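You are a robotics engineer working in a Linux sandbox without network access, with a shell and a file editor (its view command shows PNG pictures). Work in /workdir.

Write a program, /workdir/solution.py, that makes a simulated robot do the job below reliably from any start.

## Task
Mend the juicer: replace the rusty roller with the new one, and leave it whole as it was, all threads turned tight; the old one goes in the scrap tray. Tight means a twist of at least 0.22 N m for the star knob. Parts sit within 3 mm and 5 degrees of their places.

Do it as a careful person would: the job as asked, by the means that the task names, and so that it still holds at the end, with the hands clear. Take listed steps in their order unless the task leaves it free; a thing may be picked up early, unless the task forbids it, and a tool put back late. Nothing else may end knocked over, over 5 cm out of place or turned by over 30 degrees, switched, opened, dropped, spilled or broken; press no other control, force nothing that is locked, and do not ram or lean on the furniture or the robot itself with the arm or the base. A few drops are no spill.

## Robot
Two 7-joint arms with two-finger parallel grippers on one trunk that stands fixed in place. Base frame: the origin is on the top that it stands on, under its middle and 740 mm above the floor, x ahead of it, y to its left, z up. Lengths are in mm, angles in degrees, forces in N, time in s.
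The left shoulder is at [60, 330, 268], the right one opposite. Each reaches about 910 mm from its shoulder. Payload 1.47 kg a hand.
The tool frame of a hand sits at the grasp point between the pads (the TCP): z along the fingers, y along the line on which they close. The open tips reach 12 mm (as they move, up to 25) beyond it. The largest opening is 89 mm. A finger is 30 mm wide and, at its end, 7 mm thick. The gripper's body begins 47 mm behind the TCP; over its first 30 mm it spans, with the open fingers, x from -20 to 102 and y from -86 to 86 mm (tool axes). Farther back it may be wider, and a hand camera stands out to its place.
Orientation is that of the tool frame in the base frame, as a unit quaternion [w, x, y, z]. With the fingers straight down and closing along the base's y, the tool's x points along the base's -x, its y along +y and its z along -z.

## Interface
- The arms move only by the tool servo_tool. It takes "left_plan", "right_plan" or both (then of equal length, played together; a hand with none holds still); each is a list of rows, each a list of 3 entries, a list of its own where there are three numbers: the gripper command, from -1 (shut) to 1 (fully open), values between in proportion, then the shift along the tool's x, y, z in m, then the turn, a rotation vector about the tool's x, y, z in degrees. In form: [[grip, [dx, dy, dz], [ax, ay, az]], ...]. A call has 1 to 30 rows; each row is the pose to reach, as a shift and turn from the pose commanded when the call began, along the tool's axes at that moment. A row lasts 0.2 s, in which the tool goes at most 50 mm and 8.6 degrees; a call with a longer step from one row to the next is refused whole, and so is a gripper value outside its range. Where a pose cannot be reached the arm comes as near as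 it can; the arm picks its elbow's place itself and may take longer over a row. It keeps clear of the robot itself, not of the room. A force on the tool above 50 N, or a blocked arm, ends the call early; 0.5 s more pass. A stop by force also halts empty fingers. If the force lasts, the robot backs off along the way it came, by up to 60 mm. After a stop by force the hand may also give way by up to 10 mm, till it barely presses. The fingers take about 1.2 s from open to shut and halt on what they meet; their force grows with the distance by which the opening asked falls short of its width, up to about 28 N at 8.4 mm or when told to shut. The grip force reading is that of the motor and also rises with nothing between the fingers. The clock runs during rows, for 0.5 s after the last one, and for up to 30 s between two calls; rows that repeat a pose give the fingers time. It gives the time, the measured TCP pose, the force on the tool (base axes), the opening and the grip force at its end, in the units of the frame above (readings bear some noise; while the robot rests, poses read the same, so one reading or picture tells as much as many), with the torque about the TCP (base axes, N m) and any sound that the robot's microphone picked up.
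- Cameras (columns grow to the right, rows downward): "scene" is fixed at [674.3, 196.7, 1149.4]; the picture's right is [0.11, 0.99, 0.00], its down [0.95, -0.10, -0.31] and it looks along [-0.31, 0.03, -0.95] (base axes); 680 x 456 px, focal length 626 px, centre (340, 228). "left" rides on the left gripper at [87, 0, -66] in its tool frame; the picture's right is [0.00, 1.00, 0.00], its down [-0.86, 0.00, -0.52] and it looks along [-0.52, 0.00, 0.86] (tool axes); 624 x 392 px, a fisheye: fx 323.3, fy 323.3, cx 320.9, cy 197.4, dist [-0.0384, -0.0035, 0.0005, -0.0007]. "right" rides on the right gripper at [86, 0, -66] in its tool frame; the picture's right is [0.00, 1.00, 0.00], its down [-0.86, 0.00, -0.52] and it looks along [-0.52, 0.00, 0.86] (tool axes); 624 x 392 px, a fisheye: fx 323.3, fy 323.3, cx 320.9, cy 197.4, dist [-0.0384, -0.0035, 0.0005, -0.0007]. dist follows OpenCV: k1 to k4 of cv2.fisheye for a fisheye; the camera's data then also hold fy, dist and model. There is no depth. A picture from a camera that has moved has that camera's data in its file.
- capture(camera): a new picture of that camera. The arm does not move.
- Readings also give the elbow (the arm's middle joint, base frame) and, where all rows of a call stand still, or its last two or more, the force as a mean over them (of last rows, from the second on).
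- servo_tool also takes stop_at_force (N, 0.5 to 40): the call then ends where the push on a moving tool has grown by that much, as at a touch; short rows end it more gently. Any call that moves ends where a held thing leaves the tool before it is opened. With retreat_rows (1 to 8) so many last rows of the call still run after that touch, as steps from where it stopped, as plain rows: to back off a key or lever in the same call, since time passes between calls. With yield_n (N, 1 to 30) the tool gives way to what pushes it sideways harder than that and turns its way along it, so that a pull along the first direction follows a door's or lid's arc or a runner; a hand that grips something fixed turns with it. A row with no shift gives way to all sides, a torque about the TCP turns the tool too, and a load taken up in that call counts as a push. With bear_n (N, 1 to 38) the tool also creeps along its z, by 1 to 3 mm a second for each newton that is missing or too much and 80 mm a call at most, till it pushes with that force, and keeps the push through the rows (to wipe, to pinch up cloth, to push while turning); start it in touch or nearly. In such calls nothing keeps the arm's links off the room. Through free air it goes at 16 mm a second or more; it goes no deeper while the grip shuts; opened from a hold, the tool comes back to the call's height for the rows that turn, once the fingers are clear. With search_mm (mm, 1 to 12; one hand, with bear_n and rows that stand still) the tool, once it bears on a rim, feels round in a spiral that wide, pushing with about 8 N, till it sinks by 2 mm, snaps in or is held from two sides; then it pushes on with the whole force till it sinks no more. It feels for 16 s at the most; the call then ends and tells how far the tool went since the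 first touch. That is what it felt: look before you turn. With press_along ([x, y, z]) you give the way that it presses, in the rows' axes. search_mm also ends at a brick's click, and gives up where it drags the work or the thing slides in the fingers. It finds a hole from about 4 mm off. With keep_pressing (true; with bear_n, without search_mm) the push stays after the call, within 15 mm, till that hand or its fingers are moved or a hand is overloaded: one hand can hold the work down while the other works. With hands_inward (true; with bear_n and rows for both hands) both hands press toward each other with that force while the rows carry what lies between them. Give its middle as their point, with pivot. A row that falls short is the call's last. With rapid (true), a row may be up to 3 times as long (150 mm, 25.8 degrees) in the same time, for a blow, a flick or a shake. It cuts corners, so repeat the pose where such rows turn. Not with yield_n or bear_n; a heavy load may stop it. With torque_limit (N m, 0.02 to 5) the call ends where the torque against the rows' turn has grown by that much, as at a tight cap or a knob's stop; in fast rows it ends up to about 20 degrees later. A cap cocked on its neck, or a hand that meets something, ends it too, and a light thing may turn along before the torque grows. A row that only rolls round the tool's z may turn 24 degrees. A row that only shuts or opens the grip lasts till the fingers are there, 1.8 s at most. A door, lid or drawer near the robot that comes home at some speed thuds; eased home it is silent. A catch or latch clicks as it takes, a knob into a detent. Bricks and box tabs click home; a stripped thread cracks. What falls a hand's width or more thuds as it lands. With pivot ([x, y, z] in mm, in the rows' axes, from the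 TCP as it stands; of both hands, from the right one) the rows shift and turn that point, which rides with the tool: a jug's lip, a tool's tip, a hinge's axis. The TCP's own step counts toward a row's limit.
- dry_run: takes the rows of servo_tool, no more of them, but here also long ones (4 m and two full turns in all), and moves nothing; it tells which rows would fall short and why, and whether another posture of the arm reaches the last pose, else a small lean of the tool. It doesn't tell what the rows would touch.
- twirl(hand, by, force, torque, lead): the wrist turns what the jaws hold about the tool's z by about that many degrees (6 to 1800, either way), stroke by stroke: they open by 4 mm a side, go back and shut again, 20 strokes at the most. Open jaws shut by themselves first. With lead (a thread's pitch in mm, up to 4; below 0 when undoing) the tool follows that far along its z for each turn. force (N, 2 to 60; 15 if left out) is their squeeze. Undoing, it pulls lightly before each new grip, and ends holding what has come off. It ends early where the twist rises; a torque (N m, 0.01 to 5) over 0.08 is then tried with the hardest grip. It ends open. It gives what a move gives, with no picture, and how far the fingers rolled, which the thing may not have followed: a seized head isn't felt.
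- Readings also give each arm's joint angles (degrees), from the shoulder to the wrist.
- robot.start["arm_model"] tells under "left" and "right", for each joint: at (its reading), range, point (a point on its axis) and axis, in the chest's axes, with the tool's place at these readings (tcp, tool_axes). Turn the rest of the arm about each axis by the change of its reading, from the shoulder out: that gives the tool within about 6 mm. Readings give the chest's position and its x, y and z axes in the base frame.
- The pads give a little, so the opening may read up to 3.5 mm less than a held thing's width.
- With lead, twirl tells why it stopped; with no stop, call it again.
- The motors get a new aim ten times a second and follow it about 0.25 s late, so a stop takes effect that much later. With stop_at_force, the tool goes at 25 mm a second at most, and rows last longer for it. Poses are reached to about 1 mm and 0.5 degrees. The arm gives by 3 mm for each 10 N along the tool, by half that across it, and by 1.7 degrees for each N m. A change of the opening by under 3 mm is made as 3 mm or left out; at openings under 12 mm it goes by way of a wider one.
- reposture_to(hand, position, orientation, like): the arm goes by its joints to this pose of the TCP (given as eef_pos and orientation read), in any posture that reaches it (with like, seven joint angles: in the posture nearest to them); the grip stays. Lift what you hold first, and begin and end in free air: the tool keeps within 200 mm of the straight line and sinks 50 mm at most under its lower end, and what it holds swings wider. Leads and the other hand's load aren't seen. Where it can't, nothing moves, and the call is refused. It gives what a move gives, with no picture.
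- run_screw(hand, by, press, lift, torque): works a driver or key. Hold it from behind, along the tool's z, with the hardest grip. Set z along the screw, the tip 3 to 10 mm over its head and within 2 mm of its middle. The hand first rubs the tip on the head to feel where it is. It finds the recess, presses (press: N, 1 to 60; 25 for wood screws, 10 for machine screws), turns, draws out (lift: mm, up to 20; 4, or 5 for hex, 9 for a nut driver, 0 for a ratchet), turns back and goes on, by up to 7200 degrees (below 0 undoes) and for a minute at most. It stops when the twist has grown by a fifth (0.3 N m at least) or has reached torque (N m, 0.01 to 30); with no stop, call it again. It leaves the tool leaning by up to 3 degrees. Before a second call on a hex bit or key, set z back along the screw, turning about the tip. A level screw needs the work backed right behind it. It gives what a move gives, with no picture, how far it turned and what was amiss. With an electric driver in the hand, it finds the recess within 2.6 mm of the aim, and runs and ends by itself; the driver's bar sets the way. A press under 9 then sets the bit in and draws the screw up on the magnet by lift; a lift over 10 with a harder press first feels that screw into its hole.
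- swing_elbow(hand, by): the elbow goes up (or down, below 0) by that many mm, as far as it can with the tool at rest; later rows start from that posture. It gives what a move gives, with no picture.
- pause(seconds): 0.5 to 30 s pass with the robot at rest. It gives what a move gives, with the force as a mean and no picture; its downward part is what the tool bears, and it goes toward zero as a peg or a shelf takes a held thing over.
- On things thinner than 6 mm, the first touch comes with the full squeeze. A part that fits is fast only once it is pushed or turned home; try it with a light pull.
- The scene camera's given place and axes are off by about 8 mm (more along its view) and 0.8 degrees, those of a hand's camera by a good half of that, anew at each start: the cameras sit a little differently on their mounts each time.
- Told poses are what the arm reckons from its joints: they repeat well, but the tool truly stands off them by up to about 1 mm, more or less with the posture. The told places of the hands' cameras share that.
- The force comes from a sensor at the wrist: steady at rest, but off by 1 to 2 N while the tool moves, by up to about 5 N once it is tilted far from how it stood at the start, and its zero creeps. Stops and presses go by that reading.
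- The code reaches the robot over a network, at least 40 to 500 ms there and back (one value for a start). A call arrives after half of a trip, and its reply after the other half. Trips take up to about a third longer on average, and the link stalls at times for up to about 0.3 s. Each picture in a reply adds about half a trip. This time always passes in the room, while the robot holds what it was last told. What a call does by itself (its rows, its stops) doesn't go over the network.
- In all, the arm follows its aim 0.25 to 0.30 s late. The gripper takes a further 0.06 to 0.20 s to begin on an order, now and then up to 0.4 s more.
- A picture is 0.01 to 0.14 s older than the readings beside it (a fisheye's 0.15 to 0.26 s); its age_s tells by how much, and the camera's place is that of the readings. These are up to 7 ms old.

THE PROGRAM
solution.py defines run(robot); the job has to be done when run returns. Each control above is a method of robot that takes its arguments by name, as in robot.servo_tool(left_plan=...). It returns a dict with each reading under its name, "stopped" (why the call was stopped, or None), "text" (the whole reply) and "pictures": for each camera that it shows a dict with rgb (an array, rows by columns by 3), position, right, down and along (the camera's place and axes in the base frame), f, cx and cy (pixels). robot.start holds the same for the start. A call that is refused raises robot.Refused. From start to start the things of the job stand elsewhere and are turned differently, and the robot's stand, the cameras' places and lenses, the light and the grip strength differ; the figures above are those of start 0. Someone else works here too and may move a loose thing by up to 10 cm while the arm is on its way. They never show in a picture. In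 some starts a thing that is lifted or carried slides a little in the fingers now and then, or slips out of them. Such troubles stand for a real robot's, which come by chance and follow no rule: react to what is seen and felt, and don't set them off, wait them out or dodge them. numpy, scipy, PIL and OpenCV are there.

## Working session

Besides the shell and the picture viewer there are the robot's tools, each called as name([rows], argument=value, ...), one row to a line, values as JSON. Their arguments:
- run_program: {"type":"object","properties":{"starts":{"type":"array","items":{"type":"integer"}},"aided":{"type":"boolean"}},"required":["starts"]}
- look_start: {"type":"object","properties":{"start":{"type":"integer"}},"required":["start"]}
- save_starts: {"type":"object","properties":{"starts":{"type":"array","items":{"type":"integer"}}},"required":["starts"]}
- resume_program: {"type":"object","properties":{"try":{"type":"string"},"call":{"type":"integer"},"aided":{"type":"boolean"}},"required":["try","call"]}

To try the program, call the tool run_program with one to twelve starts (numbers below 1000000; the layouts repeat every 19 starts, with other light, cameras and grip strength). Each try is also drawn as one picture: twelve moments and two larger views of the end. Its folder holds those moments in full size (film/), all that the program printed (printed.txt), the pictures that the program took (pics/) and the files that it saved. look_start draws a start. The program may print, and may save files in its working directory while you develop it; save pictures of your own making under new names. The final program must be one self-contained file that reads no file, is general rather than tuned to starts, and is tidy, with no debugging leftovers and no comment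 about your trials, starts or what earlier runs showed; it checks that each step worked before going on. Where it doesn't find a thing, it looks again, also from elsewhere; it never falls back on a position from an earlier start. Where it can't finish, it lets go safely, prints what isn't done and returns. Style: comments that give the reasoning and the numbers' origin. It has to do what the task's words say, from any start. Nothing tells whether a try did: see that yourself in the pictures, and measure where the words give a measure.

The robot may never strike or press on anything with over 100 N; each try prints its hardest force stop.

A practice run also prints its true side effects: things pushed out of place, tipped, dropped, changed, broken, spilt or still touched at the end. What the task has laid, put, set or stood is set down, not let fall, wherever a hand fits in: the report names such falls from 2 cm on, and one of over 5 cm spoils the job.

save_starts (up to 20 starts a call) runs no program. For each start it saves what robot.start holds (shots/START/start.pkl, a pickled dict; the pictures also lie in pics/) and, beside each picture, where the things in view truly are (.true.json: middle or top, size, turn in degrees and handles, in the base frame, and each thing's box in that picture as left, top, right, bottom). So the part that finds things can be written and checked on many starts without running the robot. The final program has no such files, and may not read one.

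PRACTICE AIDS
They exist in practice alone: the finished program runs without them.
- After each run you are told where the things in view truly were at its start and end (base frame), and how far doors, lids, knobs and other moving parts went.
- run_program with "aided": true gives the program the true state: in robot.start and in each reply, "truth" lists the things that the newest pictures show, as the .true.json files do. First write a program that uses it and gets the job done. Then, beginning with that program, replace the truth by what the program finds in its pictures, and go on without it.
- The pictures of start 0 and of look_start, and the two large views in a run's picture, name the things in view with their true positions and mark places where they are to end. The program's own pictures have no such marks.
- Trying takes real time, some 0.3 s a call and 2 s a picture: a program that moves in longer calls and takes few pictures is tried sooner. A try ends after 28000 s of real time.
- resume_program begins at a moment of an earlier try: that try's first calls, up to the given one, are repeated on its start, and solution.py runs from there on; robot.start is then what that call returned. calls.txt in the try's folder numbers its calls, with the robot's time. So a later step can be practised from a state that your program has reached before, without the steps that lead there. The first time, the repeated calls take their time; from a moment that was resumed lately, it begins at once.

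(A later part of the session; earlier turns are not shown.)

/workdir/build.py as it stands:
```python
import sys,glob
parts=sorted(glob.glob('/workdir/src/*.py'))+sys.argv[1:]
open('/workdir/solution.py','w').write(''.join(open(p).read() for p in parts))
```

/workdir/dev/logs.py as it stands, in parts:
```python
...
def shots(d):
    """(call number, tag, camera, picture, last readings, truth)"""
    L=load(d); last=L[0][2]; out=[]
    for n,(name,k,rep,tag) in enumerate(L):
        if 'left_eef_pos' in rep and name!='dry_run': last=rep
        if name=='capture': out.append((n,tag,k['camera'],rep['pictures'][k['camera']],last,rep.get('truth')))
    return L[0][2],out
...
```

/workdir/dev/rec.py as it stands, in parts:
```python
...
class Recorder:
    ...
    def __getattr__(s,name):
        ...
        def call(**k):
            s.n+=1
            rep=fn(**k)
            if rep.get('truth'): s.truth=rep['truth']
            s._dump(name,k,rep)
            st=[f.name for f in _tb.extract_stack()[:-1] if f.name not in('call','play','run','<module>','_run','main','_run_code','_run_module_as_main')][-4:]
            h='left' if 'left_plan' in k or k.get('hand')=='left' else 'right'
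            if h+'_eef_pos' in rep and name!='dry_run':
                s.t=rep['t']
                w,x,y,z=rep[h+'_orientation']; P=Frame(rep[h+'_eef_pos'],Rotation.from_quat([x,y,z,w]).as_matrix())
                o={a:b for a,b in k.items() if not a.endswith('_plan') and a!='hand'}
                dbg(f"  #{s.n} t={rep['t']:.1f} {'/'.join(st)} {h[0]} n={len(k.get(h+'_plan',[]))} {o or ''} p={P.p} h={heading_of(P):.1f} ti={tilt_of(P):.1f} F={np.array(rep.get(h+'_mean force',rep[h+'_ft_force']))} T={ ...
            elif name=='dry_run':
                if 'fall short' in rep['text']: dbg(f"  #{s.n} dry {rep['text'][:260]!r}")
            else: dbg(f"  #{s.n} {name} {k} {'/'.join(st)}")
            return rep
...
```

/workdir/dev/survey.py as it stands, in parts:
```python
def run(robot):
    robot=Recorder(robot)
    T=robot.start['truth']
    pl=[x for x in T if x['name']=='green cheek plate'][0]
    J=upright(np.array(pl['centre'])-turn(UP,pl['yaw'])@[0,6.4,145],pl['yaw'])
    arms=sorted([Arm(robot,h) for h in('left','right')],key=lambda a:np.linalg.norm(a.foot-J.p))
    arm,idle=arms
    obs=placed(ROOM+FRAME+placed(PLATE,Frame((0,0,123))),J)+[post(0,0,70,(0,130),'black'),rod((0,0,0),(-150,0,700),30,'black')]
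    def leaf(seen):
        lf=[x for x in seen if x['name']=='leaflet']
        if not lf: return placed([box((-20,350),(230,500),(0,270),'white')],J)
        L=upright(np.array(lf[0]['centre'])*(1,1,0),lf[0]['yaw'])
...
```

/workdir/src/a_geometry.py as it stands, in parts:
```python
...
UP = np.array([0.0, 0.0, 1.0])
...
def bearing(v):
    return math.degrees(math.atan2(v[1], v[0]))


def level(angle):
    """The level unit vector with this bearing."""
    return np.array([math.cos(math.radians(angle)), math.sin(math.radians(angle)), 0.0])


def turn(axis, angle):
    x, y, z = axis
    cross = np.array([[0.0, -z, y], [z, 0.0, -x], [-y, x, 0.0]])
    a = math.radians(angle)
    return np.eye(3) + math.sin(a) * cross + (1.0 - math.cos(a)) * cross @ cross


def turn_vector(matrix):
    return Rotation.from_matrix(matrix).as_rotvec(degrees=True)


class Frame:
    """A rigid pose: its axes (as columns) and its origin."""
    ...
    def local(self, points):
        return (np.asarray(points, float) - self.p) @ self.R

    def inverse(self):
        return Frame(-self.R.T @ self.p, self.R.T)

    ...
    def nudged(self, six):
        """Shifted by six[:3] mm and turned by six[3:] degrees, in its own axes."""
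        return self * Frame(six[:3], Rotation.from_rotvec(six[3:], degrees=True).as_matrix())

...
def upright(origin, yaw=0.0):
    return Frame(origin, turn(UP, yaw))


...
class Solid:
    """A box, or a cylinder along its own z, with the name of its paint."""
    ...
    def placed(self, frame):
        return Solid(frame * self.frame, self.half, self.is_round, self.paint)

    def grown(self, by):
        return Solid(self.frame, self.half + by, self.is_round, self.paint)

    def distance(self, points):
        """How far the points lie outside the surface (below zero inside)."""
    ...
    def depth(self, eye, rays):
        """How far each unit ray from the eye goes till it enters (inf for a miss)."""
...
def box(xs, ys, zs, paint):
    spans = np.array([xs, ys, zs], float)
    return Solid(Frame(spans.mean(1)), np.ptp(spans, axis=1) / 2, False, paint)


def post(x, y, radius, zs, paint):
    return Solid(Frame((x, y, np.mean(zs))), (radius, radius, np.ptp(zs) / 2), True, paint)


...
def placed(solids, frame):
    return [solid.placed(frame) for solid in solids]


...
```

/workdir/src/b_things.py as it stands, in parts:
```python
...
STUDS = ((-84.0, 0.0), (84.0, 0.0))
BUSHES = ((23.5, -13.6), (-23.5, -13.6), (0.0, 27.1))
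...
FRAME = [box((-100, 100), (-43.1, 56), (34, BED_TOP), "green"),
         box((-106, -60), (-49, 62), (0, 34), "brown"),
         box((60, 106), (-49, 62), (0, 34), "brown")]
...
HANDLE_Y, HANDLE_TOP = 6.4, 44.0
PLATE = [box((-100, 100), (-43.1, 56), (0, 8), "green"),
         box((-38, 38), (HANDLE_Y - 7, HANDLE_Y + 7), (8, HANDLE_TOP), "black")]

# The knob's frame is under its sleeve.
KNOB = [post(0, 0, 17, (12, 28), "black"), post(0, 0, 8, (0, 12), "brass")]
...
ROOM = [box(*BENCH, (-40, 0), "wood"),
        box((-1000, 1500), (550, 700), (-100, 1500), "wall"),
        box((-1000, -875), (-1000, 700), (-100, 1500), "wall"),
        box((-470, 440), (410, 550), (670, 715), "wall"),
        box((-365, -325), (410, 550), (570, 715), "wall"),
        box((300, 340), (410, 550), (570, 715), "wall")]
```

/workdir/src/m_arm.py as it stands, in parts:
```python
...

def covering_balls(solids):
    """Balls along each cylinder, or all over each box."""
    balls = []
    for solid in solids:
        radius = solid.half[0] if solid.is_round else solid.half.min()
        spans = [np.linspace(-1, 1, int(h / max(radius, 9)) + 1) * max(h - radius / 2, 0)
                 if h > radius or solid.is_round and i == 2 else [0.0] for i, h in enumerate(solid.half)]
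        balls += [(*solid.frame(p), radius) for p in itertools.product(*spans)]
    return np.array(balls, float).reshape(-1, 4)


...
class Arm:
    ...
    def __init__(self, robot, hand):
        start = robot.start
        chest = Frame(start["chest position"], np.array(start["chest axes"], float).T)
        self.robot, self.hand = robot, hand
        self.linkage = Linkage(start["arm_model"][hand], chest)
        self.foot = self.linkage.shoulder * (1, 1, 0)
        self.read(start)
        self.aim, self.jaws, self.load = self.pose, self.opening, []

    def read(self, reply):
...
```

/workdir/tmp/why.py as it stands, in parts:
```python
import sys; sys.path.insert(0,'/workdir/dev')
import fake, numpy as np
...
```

View /workdir/tmp/b.png

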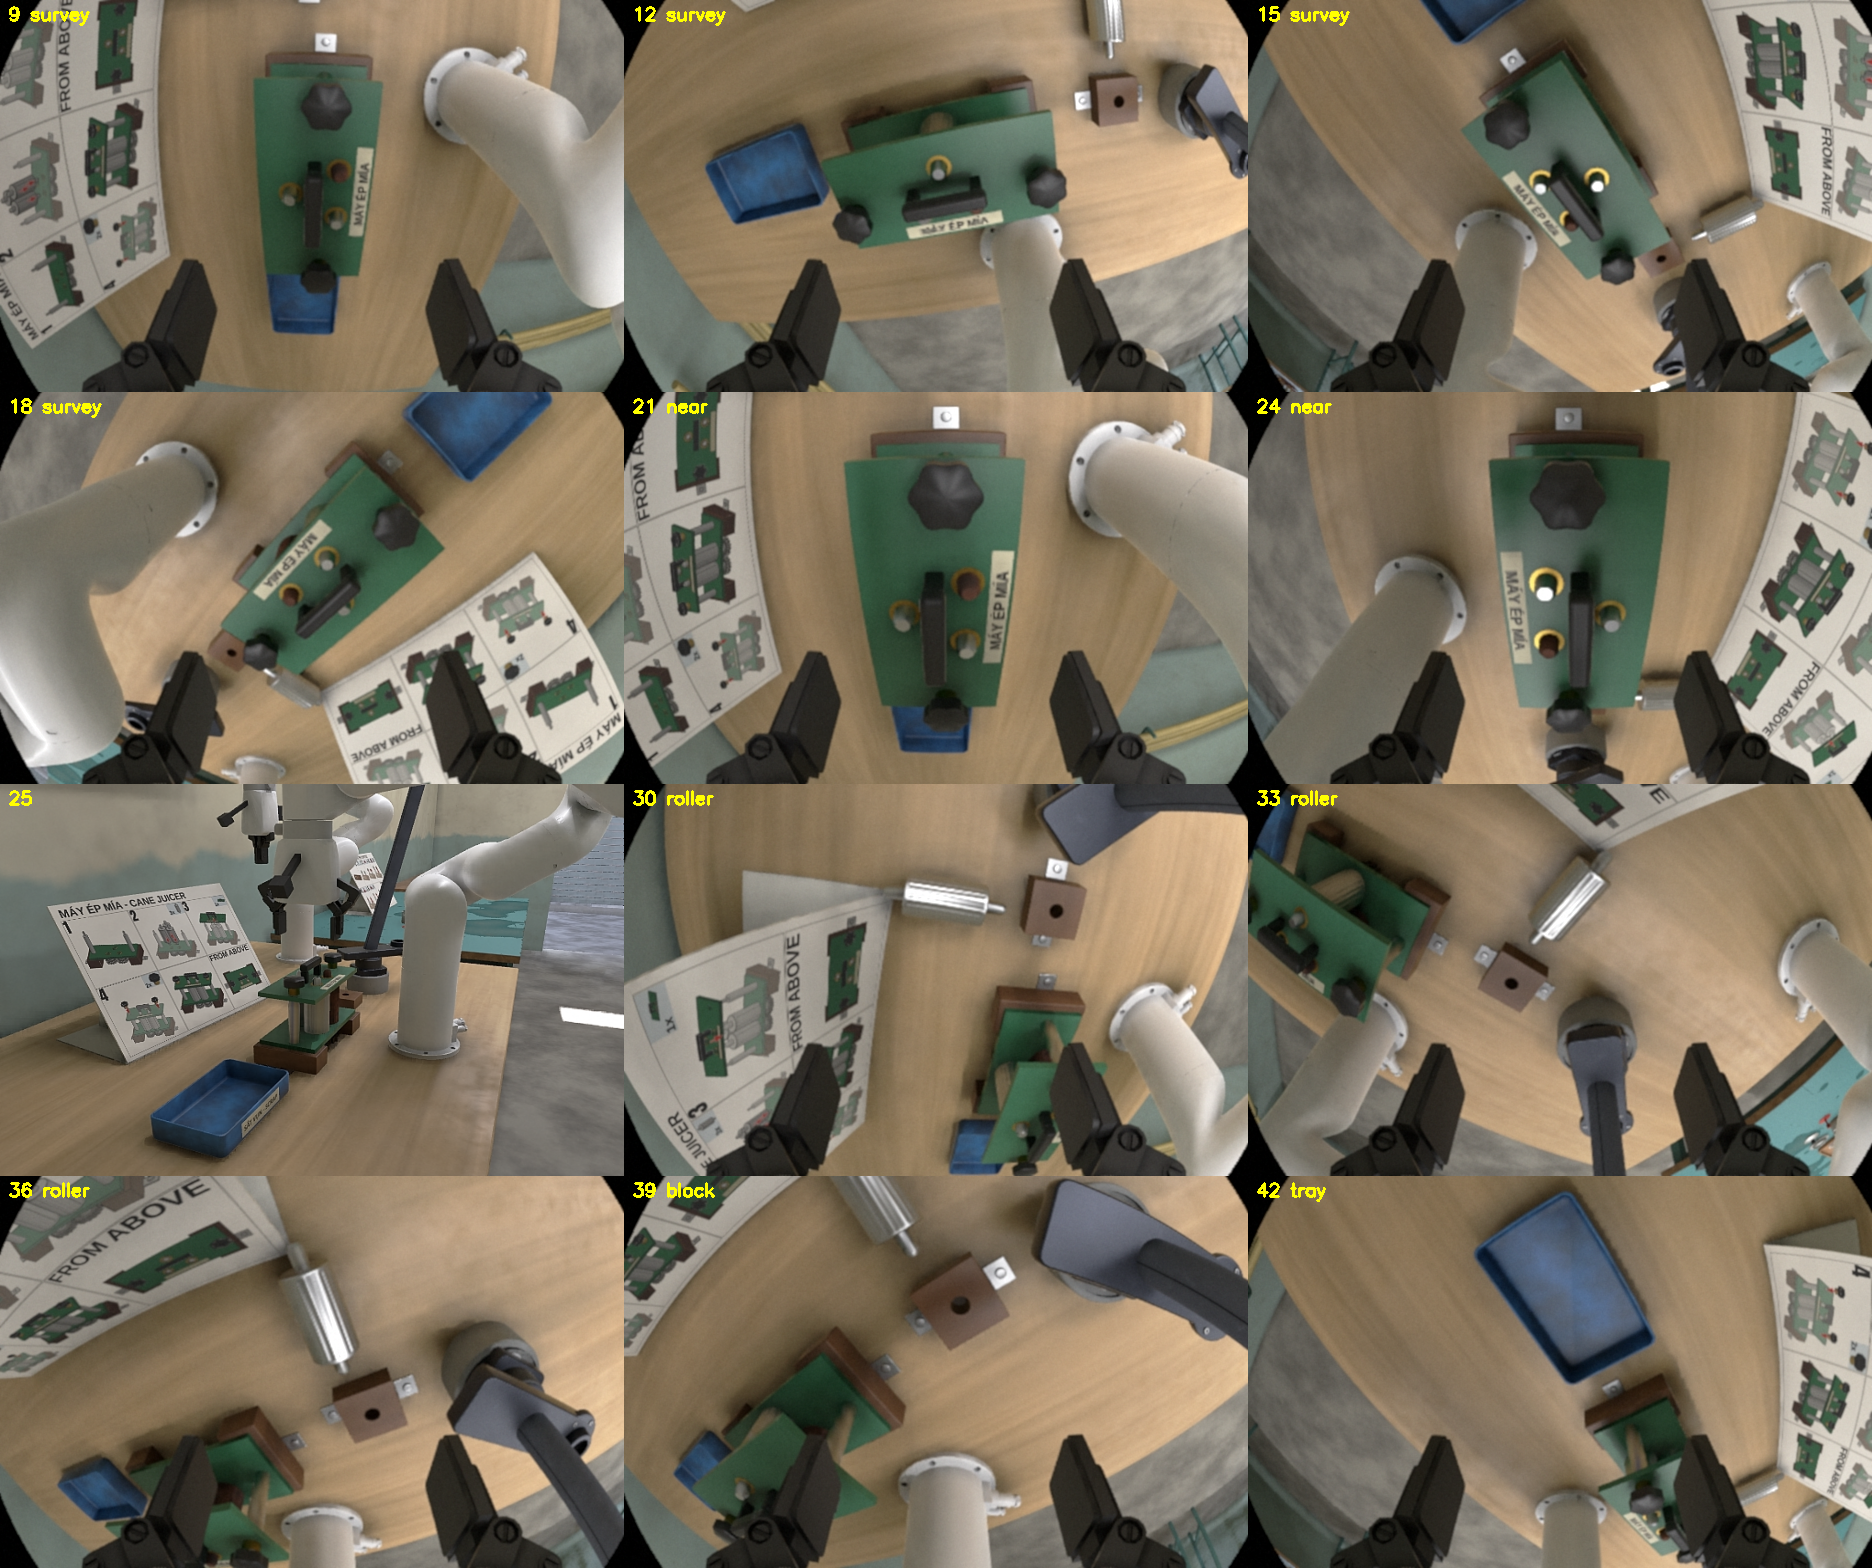

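View /workdir/tmp/a.png

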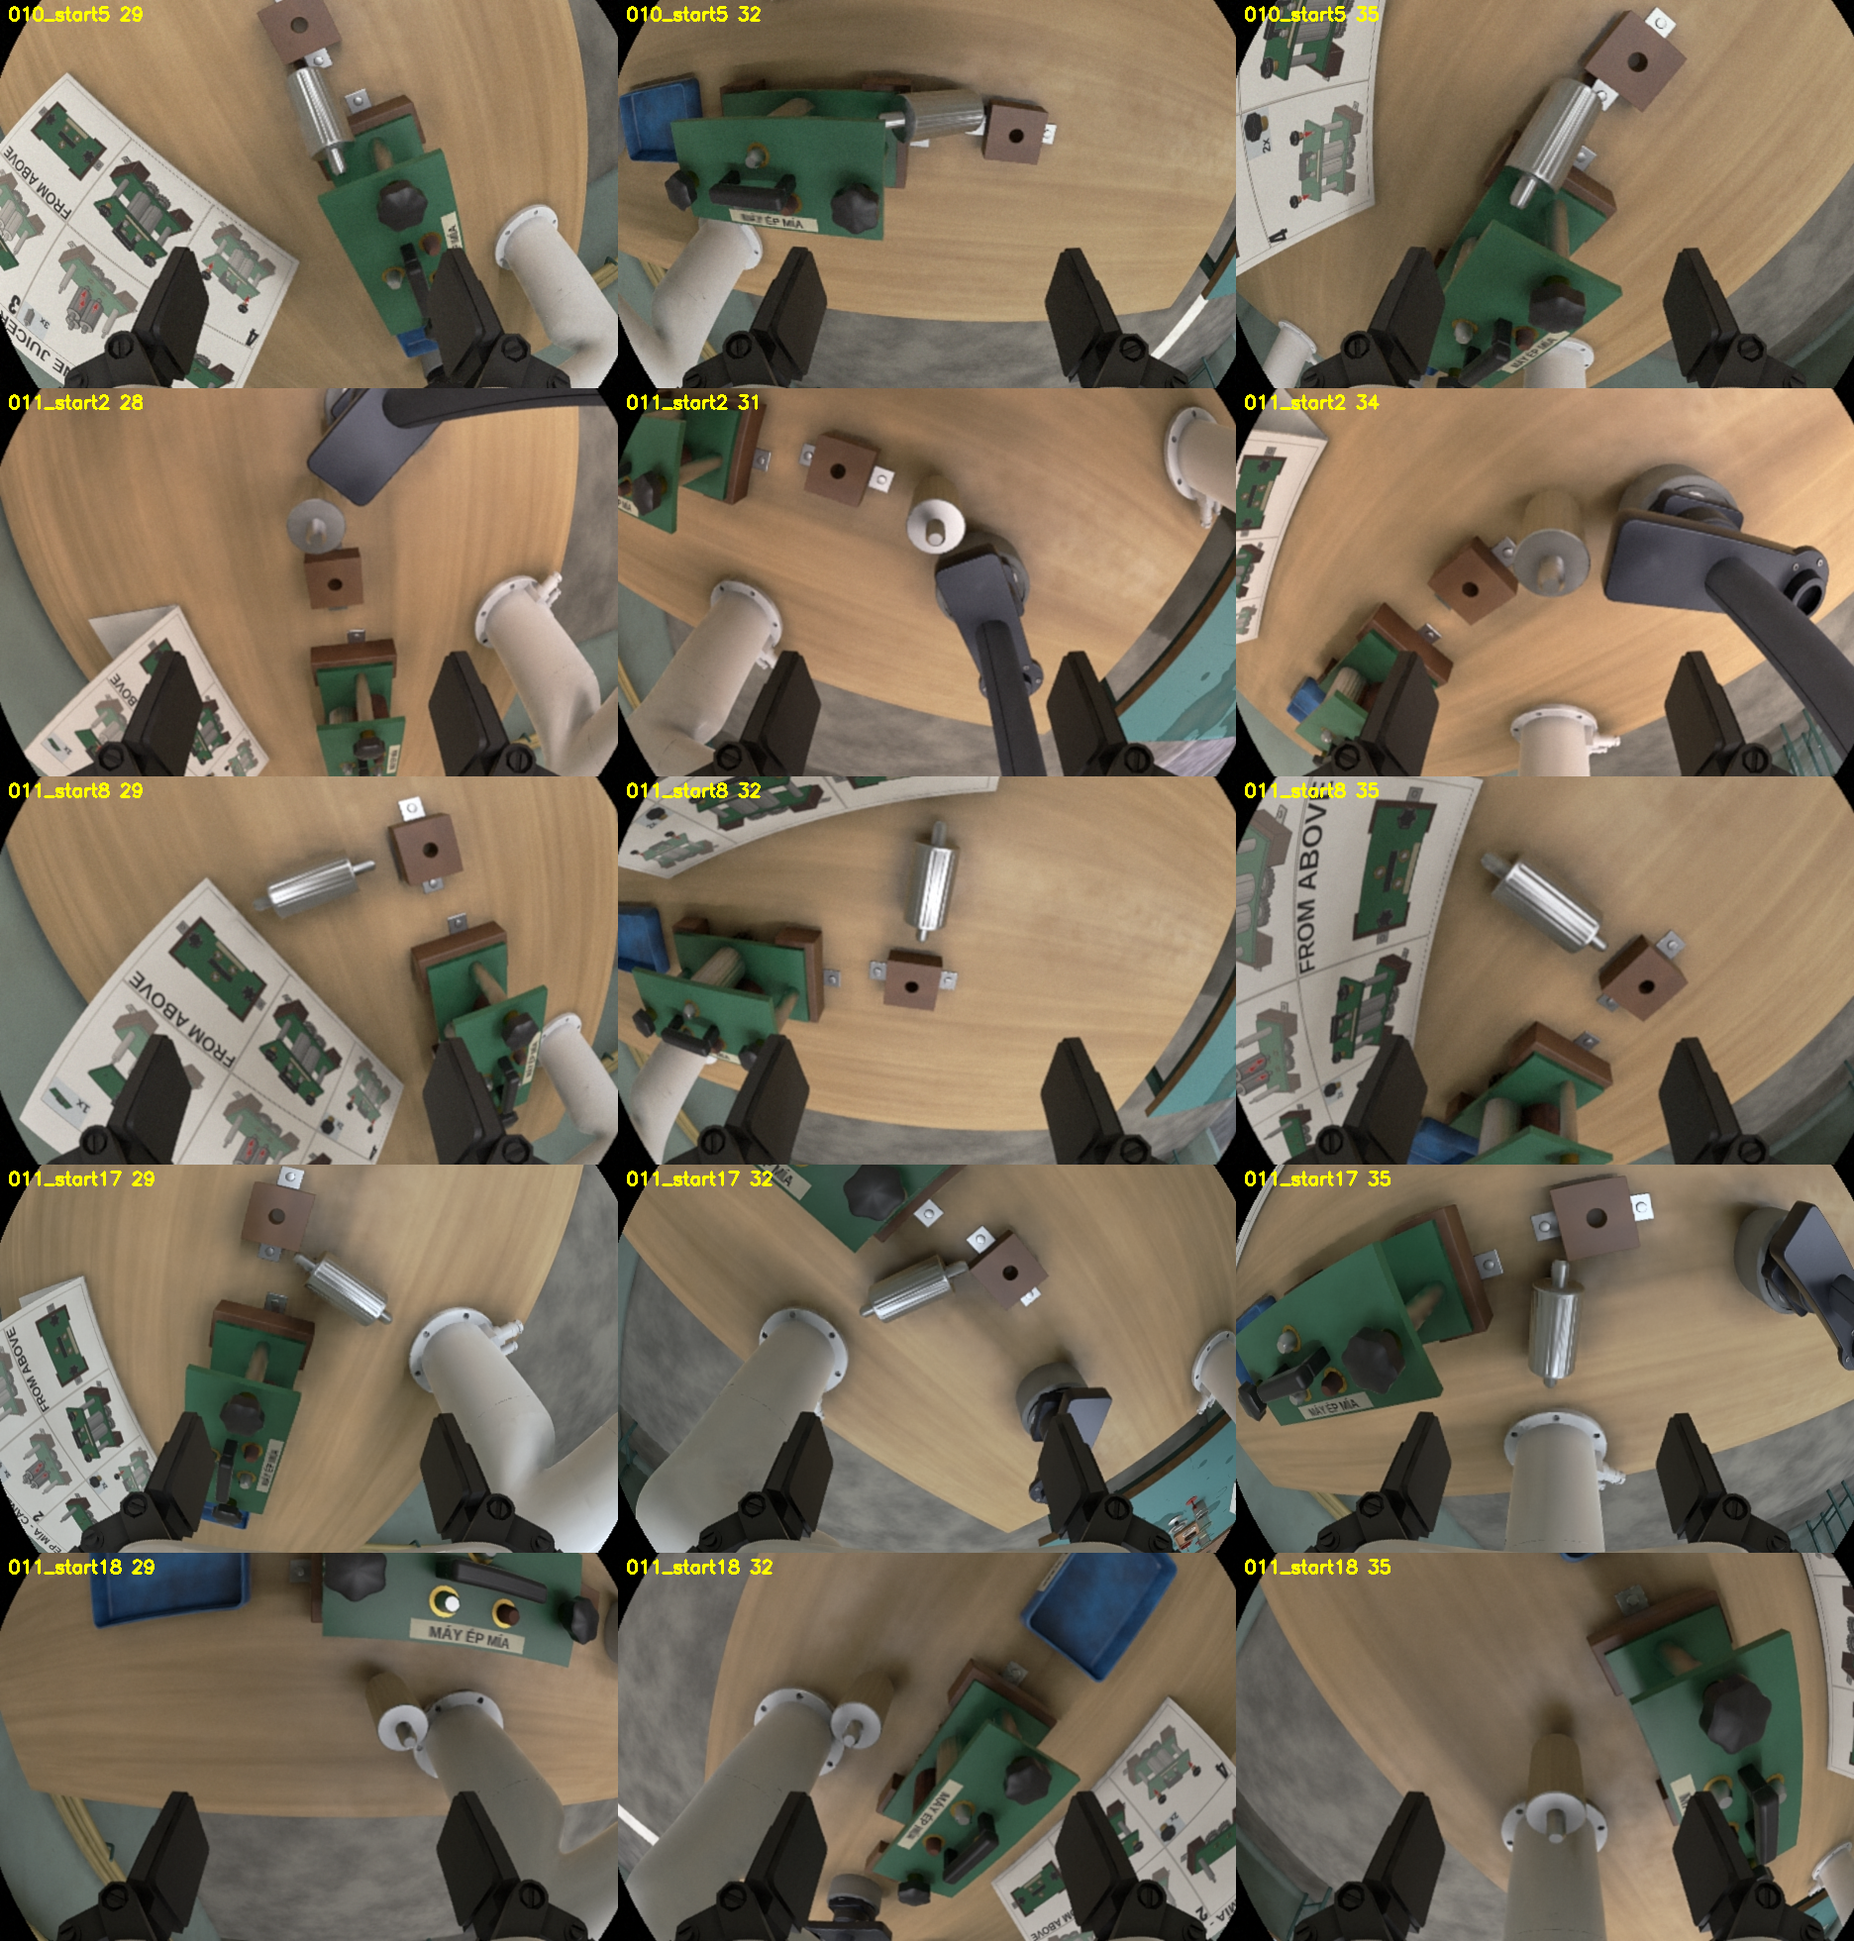

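```bash
cd /workdir && cat > src/f_vision.py <<'E'


# ---------------------------------------------------------------------------
# Seeing: a coarse search by colour, then a fit of the model's edges
# ---------------------------------------------------------------------------

# Typical colours, read from pictures. Only their differences across an edge
# are used, in logarithms, where brightness and colour cast cancel.
PAINTS = {"wood": (175, 142, 105), "green": (55, 105, 70), "black": (48, 46, 48),
          "brass": (150, 120, 40), "paper": (190, 185, 168), "brown": (115, 78, 62),
          "blue": (35, 72, 115), "steel": (150, 148, 145), "mirror": (125, 102, 72),
          "rust": (98, 58, 45), "hole": (30, 22, 16)}


def tones(rgb):
    """Two measures of hue, and brightness, which shadows and glare make less telling."""
    r, g, b = np.moveaxis(np.log(np.asarray(rgb, np.float32) + 12), -1, 0)
    return np.stack([r - g, b - g, 0.12 * (r + g + b)], -1)


def sample(image, pixels):
    grid = np.asarray(pixels, np.float32)
    return cv2.remap(image, grid[..., 0], grid[..., 1], cv2.INTER_LINEAR)


class View:
    """A picture, its camera, and the fingers that stand in it."""

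    def __init__(self, picture, mount=None, fingers=()):
        self.rgb = picture["rgb"].astype(np.float32)
        self.tones = tones(cv2.GaussianBlur(self.rgb, (0, 0), 0.7))
        axes = np.column_stack([picture["right"], picture["down"], picture["along"]])
        self.told = Frame(picture["position"], Rotation.from_matrix(axes).as_matrix())
        self.camera = self.told * (mount or Frame())
        self.focal = np.array([picture["f"], picture.get("fy") or picture["f"]], float)
        self.centre = np.array([picture["cx"], picture["cy"]], float)
        self.size = np.array(self.rgb.shape[1::-1])
        self.fingers = list(fingers)
        # The lens as a table from the angle off its axis to the distance from the centre.
        self.angles = np.linspace(0, 1.45, 600)
        if picture.get("model") == "fisheye":
            self.radii = self.angles * np.polyval([*picture["dist"][::-1], 1], self.angles ** 2)
        else:
            self.radii = np.tan(self.angles)

    def project(self, points, camera=None):
        q = (camera or self.camera).local(points)
        off = np.hypot(q[..., 0], q[..., 1]) + 1e-9
        radius = np.interp(np.arctan2(off, q[..., 2]), self.angles, self.radii)
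        return self.centre + self.focal * q[..., :2] * (radius / off)[..., None]

    def rays(self, pixels):
        xy = (pixels - self.centre) / self.focal
        radius = np.linalg.norm(xy, axis=-1, keepdims=True) + 1e-9
        angle = np.interp(radius, self.radii, self.angles)
        return np.concatenate([xy / radius * np.sin(angle), np.cos(angle)], -1) @ self.camera.R.T

    def holds(self, pixels, border=3):
        """Inside the picture, and inside the fisheye's black corners."""
        inside = ((pixels > border) & (pixels < self.size - 1 - border)).all(-1)
        return inside & (np.linalg.norm((pixels - self.centre) / self.focal, axis=-1) < 0.97)

    def cast(self, pixels, solids):
        """For each pixel, the paint of the nearest solid and its distance."""
        rays, solids = self.rays(pixels), list(solids) + self.fingers
        depths = np.array([np.full(len(rays), 1e5)] + [solid.depth(self.camera.p, rays) for solid in solids])
        return np.array(["none"] + [solid.paint for solid in solids])[depths.argmin(0)], depths.min(0)


def edges(solid, eye, spacing):
    """Points on a solid's edges and outline as seen from the eye, with their directions."""
    lines, (a, b, c) = [], solid.half
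    points, ways = [], []
    if solid.is_round:
        angles = np.linspace(0, 2 * np.pi, max(12, int(2 * np.pi * a / spacing)), endpoint=False)
        ring = np.column_stack([np.cos(angles), np.sin(angles), 0 * angles])
        for z in (c, -c) if c > 0.5 else (c,):
            points.append(a * ring + z * UP)
            ways.append(np.cross(UP, ring))
        x, y, _ = solid.frame.local(eye)
        if math.hypot(x, y) > a:
            spread = math.degrees(math.acos(a / math.hypot(x, y)))
            lines = [(a * level(bearing((x, y)) + side * spread), 2) for side in (-1, 1)]
    else:
        for axis, signs in itertools.product(range(3), itertools.product((-1, 1), repeat=2)):
            middle = np.insert(signs, axis, 0) * solid.half
            if c > 0.5 or middle[2] > 0:
                lines.append((middle, axis))
    for middle, axis in lines:
        count = int(2 * solid.half[axis] / spacing)
        along = (np.arange(count) + 0.5) / max(count, 1) * 2 - 1
        points.append(middle + np.outer(along * solid.half[axis], np.eye(3)[axis]))
        ways.append(np.tile(np.eye(3)[axis], (count, 1)))
    return solid.frame(np.vstack(points)), np.vstack(ways) @ solid.frame.R.T


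def expected_edges(view, solids, scenery):
    """The edge points that should show: places, pixels, normals and the step in tone."""
    eye = view.camera.p
    apart = np.linalg.norm(solids[0].frame.p - eye) / view.focal[0]
    found = [edges(solid, eye, apart * max(3.5, solid.half.max() / 18)) for solid in solids]
    points, ways = (np.vstack(part) for part in zip(*found))
    pixels = view.project(points)
    normals = (view.project(points + 0.2 * ways) - pixels)[:, ::-1] * (1, -1)
    normals /= np.linalg.norm(normals, axis=1, keepdims=True) + 1e-12
    inside = view.holds(pixels)
    points, pixels, normals = points[inside], pixels[inside], normals[inside]
    paints, depths = view.cast(np.vstack([pixels - 1.3 * normals, pixels + 1.3 * normals]), solids + scenery)
    paints, depths = paints.reshape(2, -1), depths.reshape(2, -1)
    # One side of a true edge lies at the point's own distance; at a grazing outline, nearly.
    keep = (np.abs(depths - np.linalg.norm(points - eye, axis=1)) < 3 + 9 * apart).any(0)
    keep &= np.isin(paints, list(PAINTS)).all(0) & (paints[0] != paints[1])
    colours = np.array([[PAINTS[paint] for paint in side[keep]] for side in paints], float).reshape(2, -1, 3)
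    return points[keep], pixels[keep], normals[keep], np.diff(tones(colours), axis=0)[0]


def seek_edges(view, pixels, normals, steps, reach):
    """How far along its normal each edge really lies, and whether it was found."""
    offsets = np.arange(-reach - 2.5, reach + 2.51, 0.5)
    lines = pixels[:, None] + offsets[:, None] * normals[:, None]
    size = np.linalg.norm(steps, axis=1)
    profile = np.einsum("nkc,nc->nk", sample(view.tones, lines), steps / size[:, None])
    rise = profile[:, 7:-3] - profile[:, 3:-7]
    best = (rise * (1 - 0.5 * (offsets[5:-5] / reach) ** 2)).argmax(1)
    rows = np.arange(len(best))
    found = rise[rows, best] > np.maximum(0.2 * size, 0.035)
    # Logarithms shift a blurred edge toward its dark side, so it is centred on plain colours.
    colours = sample(view.rgb, lines)[rows[:, None], best[:, None] + np.arange(11)]
    change = np.einsum("nkc,nc->nk", np.diff(colours, axis=1), colours[:, 8] - colours[:, 2])
    weights = np.maximum(change, 0) ** 2 + 1e-6
    return offsets[best + 5] + weights @ np.linspace(-2.25, 2.25, 10) / weights.sum(1), found


def fit(views, model, pose, slack, scenery, reaches=(12, 8, 5, 3, 2), calibrate=False):
    """Moves the model till its edges lie on those in the views.

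    slack tells how far the pose may be off, along and about its own axes. With
    calibrate, the camera's seat on its mount is fitted too. Gives the pose and
    the share of the expected edges that are there.
    """
    # A hand camera sits about 5 mm and half a degree off its told place.
    slack = np.concatenate([slack, np.repeat((5.0, 0.5), 3) * calibrate])
    free, total, share = np.flatnonzero(slack), np.zeros(12), 0.0
    for reach in reaches:
        matches, expected = [], 0
        for view in views:
            points, pixels, normals, steps = expected_edges(view, placed(model, pose), scenery)
            if len(points):
                shifts, found = seek_edges(view, pixels, normals, steps, reach)
                goals = pixels + shifts[:, None] * normals
                matches.append((view, pose.local(points[found]), goals[found], normals[found]))
                expected += len(points)
        if sum(len(match[1]) for match in matches) < 15:
            return pose, 0.0

        def misses(change):
            thing = pose.nudged(change[:6])
            return np.concatenate([((view.project(thing(points), view.camera.nudged(change[6:])) - goals)
                                    * normals).sum(1) for view, points, goals, normals in matches])

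        errors, change = misses(np.zeros(12)), np.zeros(12)
        slopes = np.column_stack([(misses(0.05 * np.eye(12)[i]) - errors) / 0.05 for i in free])
        # Neighbouring points err alike, hence the heavy weight of the slack.
        stiffness = 4 / slack[free] ** 2
        for scale in np.geomspace(reach, max(0.2 * reach, 0.6), 6):
            weights = 1 / (1 + ((errors + slopes @ change[free]) / scale) ** 2) ** 2
            change[free] = -np.linalg.solve(slopes.T @ (slopes * weights[:, None]) + np.diag(stiffness),
                                            slopes.T @ (weights * errors) + stiffness * total[free])
        share = (np.abs(misses(change)) < 1.2).sum() / expected
        pose, total = pose.nudged(change[:6]), total + change
        for view in views:
            view.camera = view.camera.nudged(change[6:])
    return pose, share


def ramp(values, low, high):
    return np.clip((values - low) / (high - low), 0, 1)


def likeness(view, colour):
    """How much each pixel has this colour, from 0 to 1, judged against the bench's wood."""
    red, blue, light = np.moveaxis(view.tones, -1, 0)
    wooden = (red > 0.08) & (blue < -0.15) & (light > 1.5)
    wood = np.median(view.tones[wooden], 0) if wooden.sum() > 2000 else tones(PAINTS["wood"])
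    red, blue, light = np.moveaxis(view.tones - wood + tones(PAINTS["wood"]), -1, 0)
    dark = tones(PAINTS["wood"])[2] - light
    if colour == "green":
        return ramp(-red, 0.1, 0.25) * ramp(-blue, 0.05, 0.15)
    if colour == "blue":
        return ramp(blue - red, 0.15, 0.3) * ramp(blue, 0.05, 0.15)
    if colour == "black":
        return ramp(dark, 0.1, 0.2) * ramp(np.hypot(red, blue), 0.2, 0.12)
    if colour == "rust":
        return ramp(red, 0.24, 0.32) * ramp(dark, 0.03, 0.1)
    return ramp(red - blue, 0.33, 0.2) * ramp(red, -0.25, -0.1)


def search(views, colour, size, height, area, scenery, count=3):
    """The likeliest upright frames for a patch of this colour and size at this height.

    area is a frame and the spans of x and y in it. Pixels that show known things don't count.
    """
    frame, xs, ys = area
    cell = max(3.0, min(size) / 16)
    grid = np.stack(np.meshgrid(np.arange(*xs, cell), np.arange(*ys, cell), height), -1)[:, :, 0]
    places = frame(grid)
    total, weight = np.zeros((2,) + grid.shape[:2], np.float32)
    for view in views:
        coarse = np.stack(np.meshgrid(*(np.arange(0.0, n + 2, 3) for n in view.size)), -1)
        paints = view.cast(coarse.reshape(-1, 2), scenery)[0].reshape(coarse.shape[:2])
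        bare = (paints == "wood") | (paints == "none") & (not scenery)
        pixels = view.project(places)
        # Near and steep views tell the most.
        sight = view.camera.p - places
        worth = (sight[..., 2] / np.linalg.norm(sight, axis=-1)) ** 2 * view.holds(pixels)
        worth *= sample(cv2.erode(bare.astype(np.float32), np.ones((3, 3))), pixels / 3)
        total += worth * sample(likeness(view, colour).astype(np.float32), pixels)
        weight += worth
    evidence = total / (weight + 0.03)
    span = np.arange(-int(max(size) * 0.75 / cell) - 4, int(max(size) * 0.75 / cell) + 5) * cell
    offsets = np.stack(np.meshgrid(span, span, 0.0), -1)[:, :, 0]
    yaws = np.arange(0, 180, 1200 / max(size)) if len(size) == 2 else [0.0]
    scores = []
    for yaw in yaws:
        patch = Solid(upright((0, 0, 0), yaw), (size[0] / 2, size[-1] / 2, 1e3), len(size) == 1, colour)
        outside = patch.distance(offsets)
        inner, rim = outside < 0, (outside > cell) & (outside < 4 * cell)
        scores.append(cv2.filter2D(evidence, -1, (inner / inner.sum() - 0.7 * rim / rim.sum()),
                                   borderType=cv2.BORDER_CONSTANT))
    best, turns, frames = np.max(scores, 0), np.argmax(scores, 0), []
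    while len(frames) < count and best.max() > 0.12:
        peak = np.unravel_index(best.argmax(), best.shape)
        frames.append(upright(places[peak] * (1, 1, 0), frame.yaw + yaws[turns[peak]]))
        best[np.linalg.norm(grid - grid[peak], axis=-1) < 0.6 * min(size)] = 0
    return frames
E
python3 - <<'E'
s=open('/workdir/src/b_things.py').read()
s=s.replace('''         box((-38, 38), (HANDLE_Y - 7, HANDLE_Y + 7), (8, HANDLE_TOP), "black")]
''','''         box((-38, 38), (HANDLE_Y - 7, HANDLE_Y + 7), (32, HANDLE_TOP), "black"),
         box((-33, -23), (HANDLE_Y - 5, HANDLE_Y + 5), (8, 32), "black"),
         box((23, 33), (HANDLE_Y - 5, HANDLE_Y + 5), (8, 32), "black")]
PLATE_MARKS = [box((-45, 45), (-40, -26), (8, 8.1), "paper")]
PLATE_MARKS += [post(x, y, 10, (8, 8.1), "brass") for x, y in BUSHES]
PLATE_MARKS += [post(x, y, 7, (8, 8.2), "unsure") for x, y in BUSHES]
''')
open('/workdir/src/b_things.py','w').write(s)
s=open('/workdir/src/m_arm.py').read()
s=s.replace('''def covering_balls(''','''def finger_solids(opening):
    """What the fingers hide from the hand's camera, with 2 mm to spare."""
    pad, tip = opening / 2, np.interp(opening, (40, 70, 89), (24, 19, 12))
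    solids = [box((-25, 25), (-60, 60), (-90, -44), "hand")]
    for side in (-1, 1):
        solids += [box((-17, 17), side * np.array([pad - 1.5, pad + 15]), (tip - 50, tip + 2), "hand"),
                   box((-20, 20), side * np.array([pad - 1.5, pad + 42]), (-70, tip - 36), "hand")]
    return solids


def covering_balls(''')
open('/workdir/src/m_arm.py','w').write(s)
E
cat > dev/vt.py <<'E'
import sys; sys.path[:0]=['/workdir','/workdir/dev','/workdir/tmp']
import glob,time
exec(''.join(open(p).read() for p in sorted(glob.glob('/workdir/src/*.py'))))
from logs import *
np.set_printoptions(precision=2,suppress=True,linewidth=170)
def toolof(r,h):
    w,x,y,z=r[h+'_orientation']; return Frame(r[h+'_eef_pos'],Rotation.from_quat([x,y,z,w]).as_matrix())
def mkview(s,mount=None):
    n,tag,c,p,r,t=s
    v=View(p,mount,placed(finger_solids(r[c+'_opening']),toolof(r,c)) if c!='scene' else ()); v.n=n; v.tag=tag; v.truth=t
    if c!='scene': v.tool=toolof(r,c)
    return v
def trueJ(T):
    pl=[x for x in T if x['name']=='green cheek plate'][0]
    return upright(np.array(pl['centre'])-turn(UP,pl['yaw'])@[0,6.4,145],pl['yaw'])
def draw(v,solids,scenery,k=3,allp=False,reach=3,crop=None):
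    im=cv2.resize(v.rgb.astype('u1'),None,fx=k,fy=k,interpolation=cv2.INTER_CUBIC)
    f=lambda p:tuple(int(x) for x in np.round((p+0.5)*k-0.5))
    if allp:
        for s in solids:
            for p in v.project(edges(s,v.camera.p,2.0)[0]): cv2.circle(im,f(p),1,(255,0,255),-1)
        return im
    pts,px,n,st=expected_edges(v,solids,scenery)
    if len(pts):
        sh,ok=seek_edges(v,px,n,st,reach)
        for p,nn,s,o in zip(px,n,sh,ok):
            cv2.circle(im,f(p),1,(0,255,255) if o and abs(s)<1.2 else (255,0,0),-1)
    if crop and len(pts):
        lo=np.maximum(px.min(0)-crop,0)*k; hi=(px.max(0)+crop)*k; im=im[int(lo[1]):int(hi[1]),int(lo[0]):int(hi[0])]
    return im
def tile(ims,out='/workdir/tmp/a.png',cols=2,size=None):
    H=size[1] if size else max(i.shape[0] for i in ims); W=size[0] if size else max(i.shape[1] for i in ims); r=[]
    for i in ims:
        if size:
            k=min(W/i.shape[1],H/i.shape[0]); i=cv2.resize(i,(int(i.shape[1]*k),int(i.shape[0]*k)),interpolation=cv2.INTER_AREA)
        z=np.zeros((H,W,3),'u1'); z[:i.shape[0],:i.shape[1]]=i; r.append(z)
    while len(r)%cols: r.append(r[0]*0)
    cv2.imwrite(out,np.vstack([np.hstack(r[i:i+cols]) for i in range(0,len(r),cols)])[:,:,::-1])
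RUNS=['011_start0','011_start1','011_start2','011_start3','010_start5','010_start7','011_start8','011_start9','011_start13','011_start14','011_start17','011_start18']
E
cat > tmp/t1.py <<'E'
exec(open('/workdir/dev/vt.py').read())
import pickle
top=placed(PLATE[:1]+PLATE_MARKS,Frame((0,0,123)))
rest=FRAME+placed(PLATE[1:],Frame((0,0,123)))+[s for x,y in STUDS for s in placed([k.grown(1) for k in KNOB],Frame((x,y,131)))]+[post(x,y,6.5,(131,144),'unsure') for x,y in BUSHES]+[post(x,y,22,(42,121),'unsure') for x,y in BUSHES]+ROOM
cal={}
for d in RUNS:
    st,S=shots(d); J0=trueJ(st['truth'])
    V=[mkview(s) for s in S if s[1] in('survey','near')]
    t0=time.time(); J=J0
    for r in ((12,8),(6,4),(3,2,2)):
        J,share=fit(V,top,J,(20,20,0,0,0,5),placed(rest,J),r,True)
    M=V[0].told.inverse()*V[0].camera
    print(d,J0.local(J.p),round(J.yaw-J0.yaw,2),round(share,2),M.p,turn_vector(M.R),round(time.time()-t0,1))
    cal[d]=(J.p,J.R,M.p,M.R)
    if d=='010_start7': tile([draw(V[i],placed(top+rest[:-6],J)+V[i].fingers,[],2,True) for i in (1,4)]+[draw(V[i],placed(top,J),placed(rest,J),2) for i in (1,4)])
pickle.dump(cal,open('/workdir/tmp/cal.pkl','wb'))
E
python3 tmp/t1.py
```

```text
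011_start0 [-0.31  0.62  0.  ] -0.49 0.66 [ 0.5   3.86 -5.4 ] [-0.29 -0.34  0.33] 0.2
011_start1 [ 0.18 -0.59  0.  ] 0.43 0.66 [-2.19  3.62 -3.85] [-0.07  0.8  -0.28] 0.2
011_start2 [ 0.39 -0.22  0.  ] 0.58 0.59 [ 0.57 -0.91  2.91] [-0.32  0.15 -0.53] 0.2
011_start3 [-1.07 -0.26  0.  ] 0.2 0.66 [ 4.17  1.46 -1.77] [ 0.34  0.41 -0.02] 0.2
010_start5 [-0.1  -0.86  0.  ] -0.41 0.62 [ 0.53  3.74 -3.21] [ 0.15 -0.21  0.06] 0.2
010_start7 [ 0.11 -0.21  0.  ] 0.52 0.56 [ -0.26   0.1  -10.5 ] [ 0.18  0.04 -0.2 ] 0.2
011_start8 [-0.91  0.41  0.  ] -0.82 0.56 [ 5.67 -0.07  6.49] [-0.53 -0.13  0.24] 0.2
011_start9 [-0.56 -0.18  0.  ] -0.0 0.64 [-2.63  0.16 -0.18] [0.19 0.14 0.43] 0.2
011_start13 [ 0.85 -0.27  0.  ] -0.14 0.53 [-1.9   2.51 -3.96] [ 0.79  0.56 -0.24] 0.2
011_start14 [-0.49 -0.75  0.  ] -0.42 0.63 [-0.16  0.31  3.19] [-0.05  0.17  0.43] 0.2
011_start17 [ 0.29 -0.22  0.  ] -0.04 0.63 [  0.69   1.73 -14.57] [-0.36 -0.15 -0.28] 0.2
011_start18 [-0.59  0.38  0.  ] -0.09 0.62 [-1.08  8.63  2.33] [-0.82 -0.24 -0.05] 0.2
```

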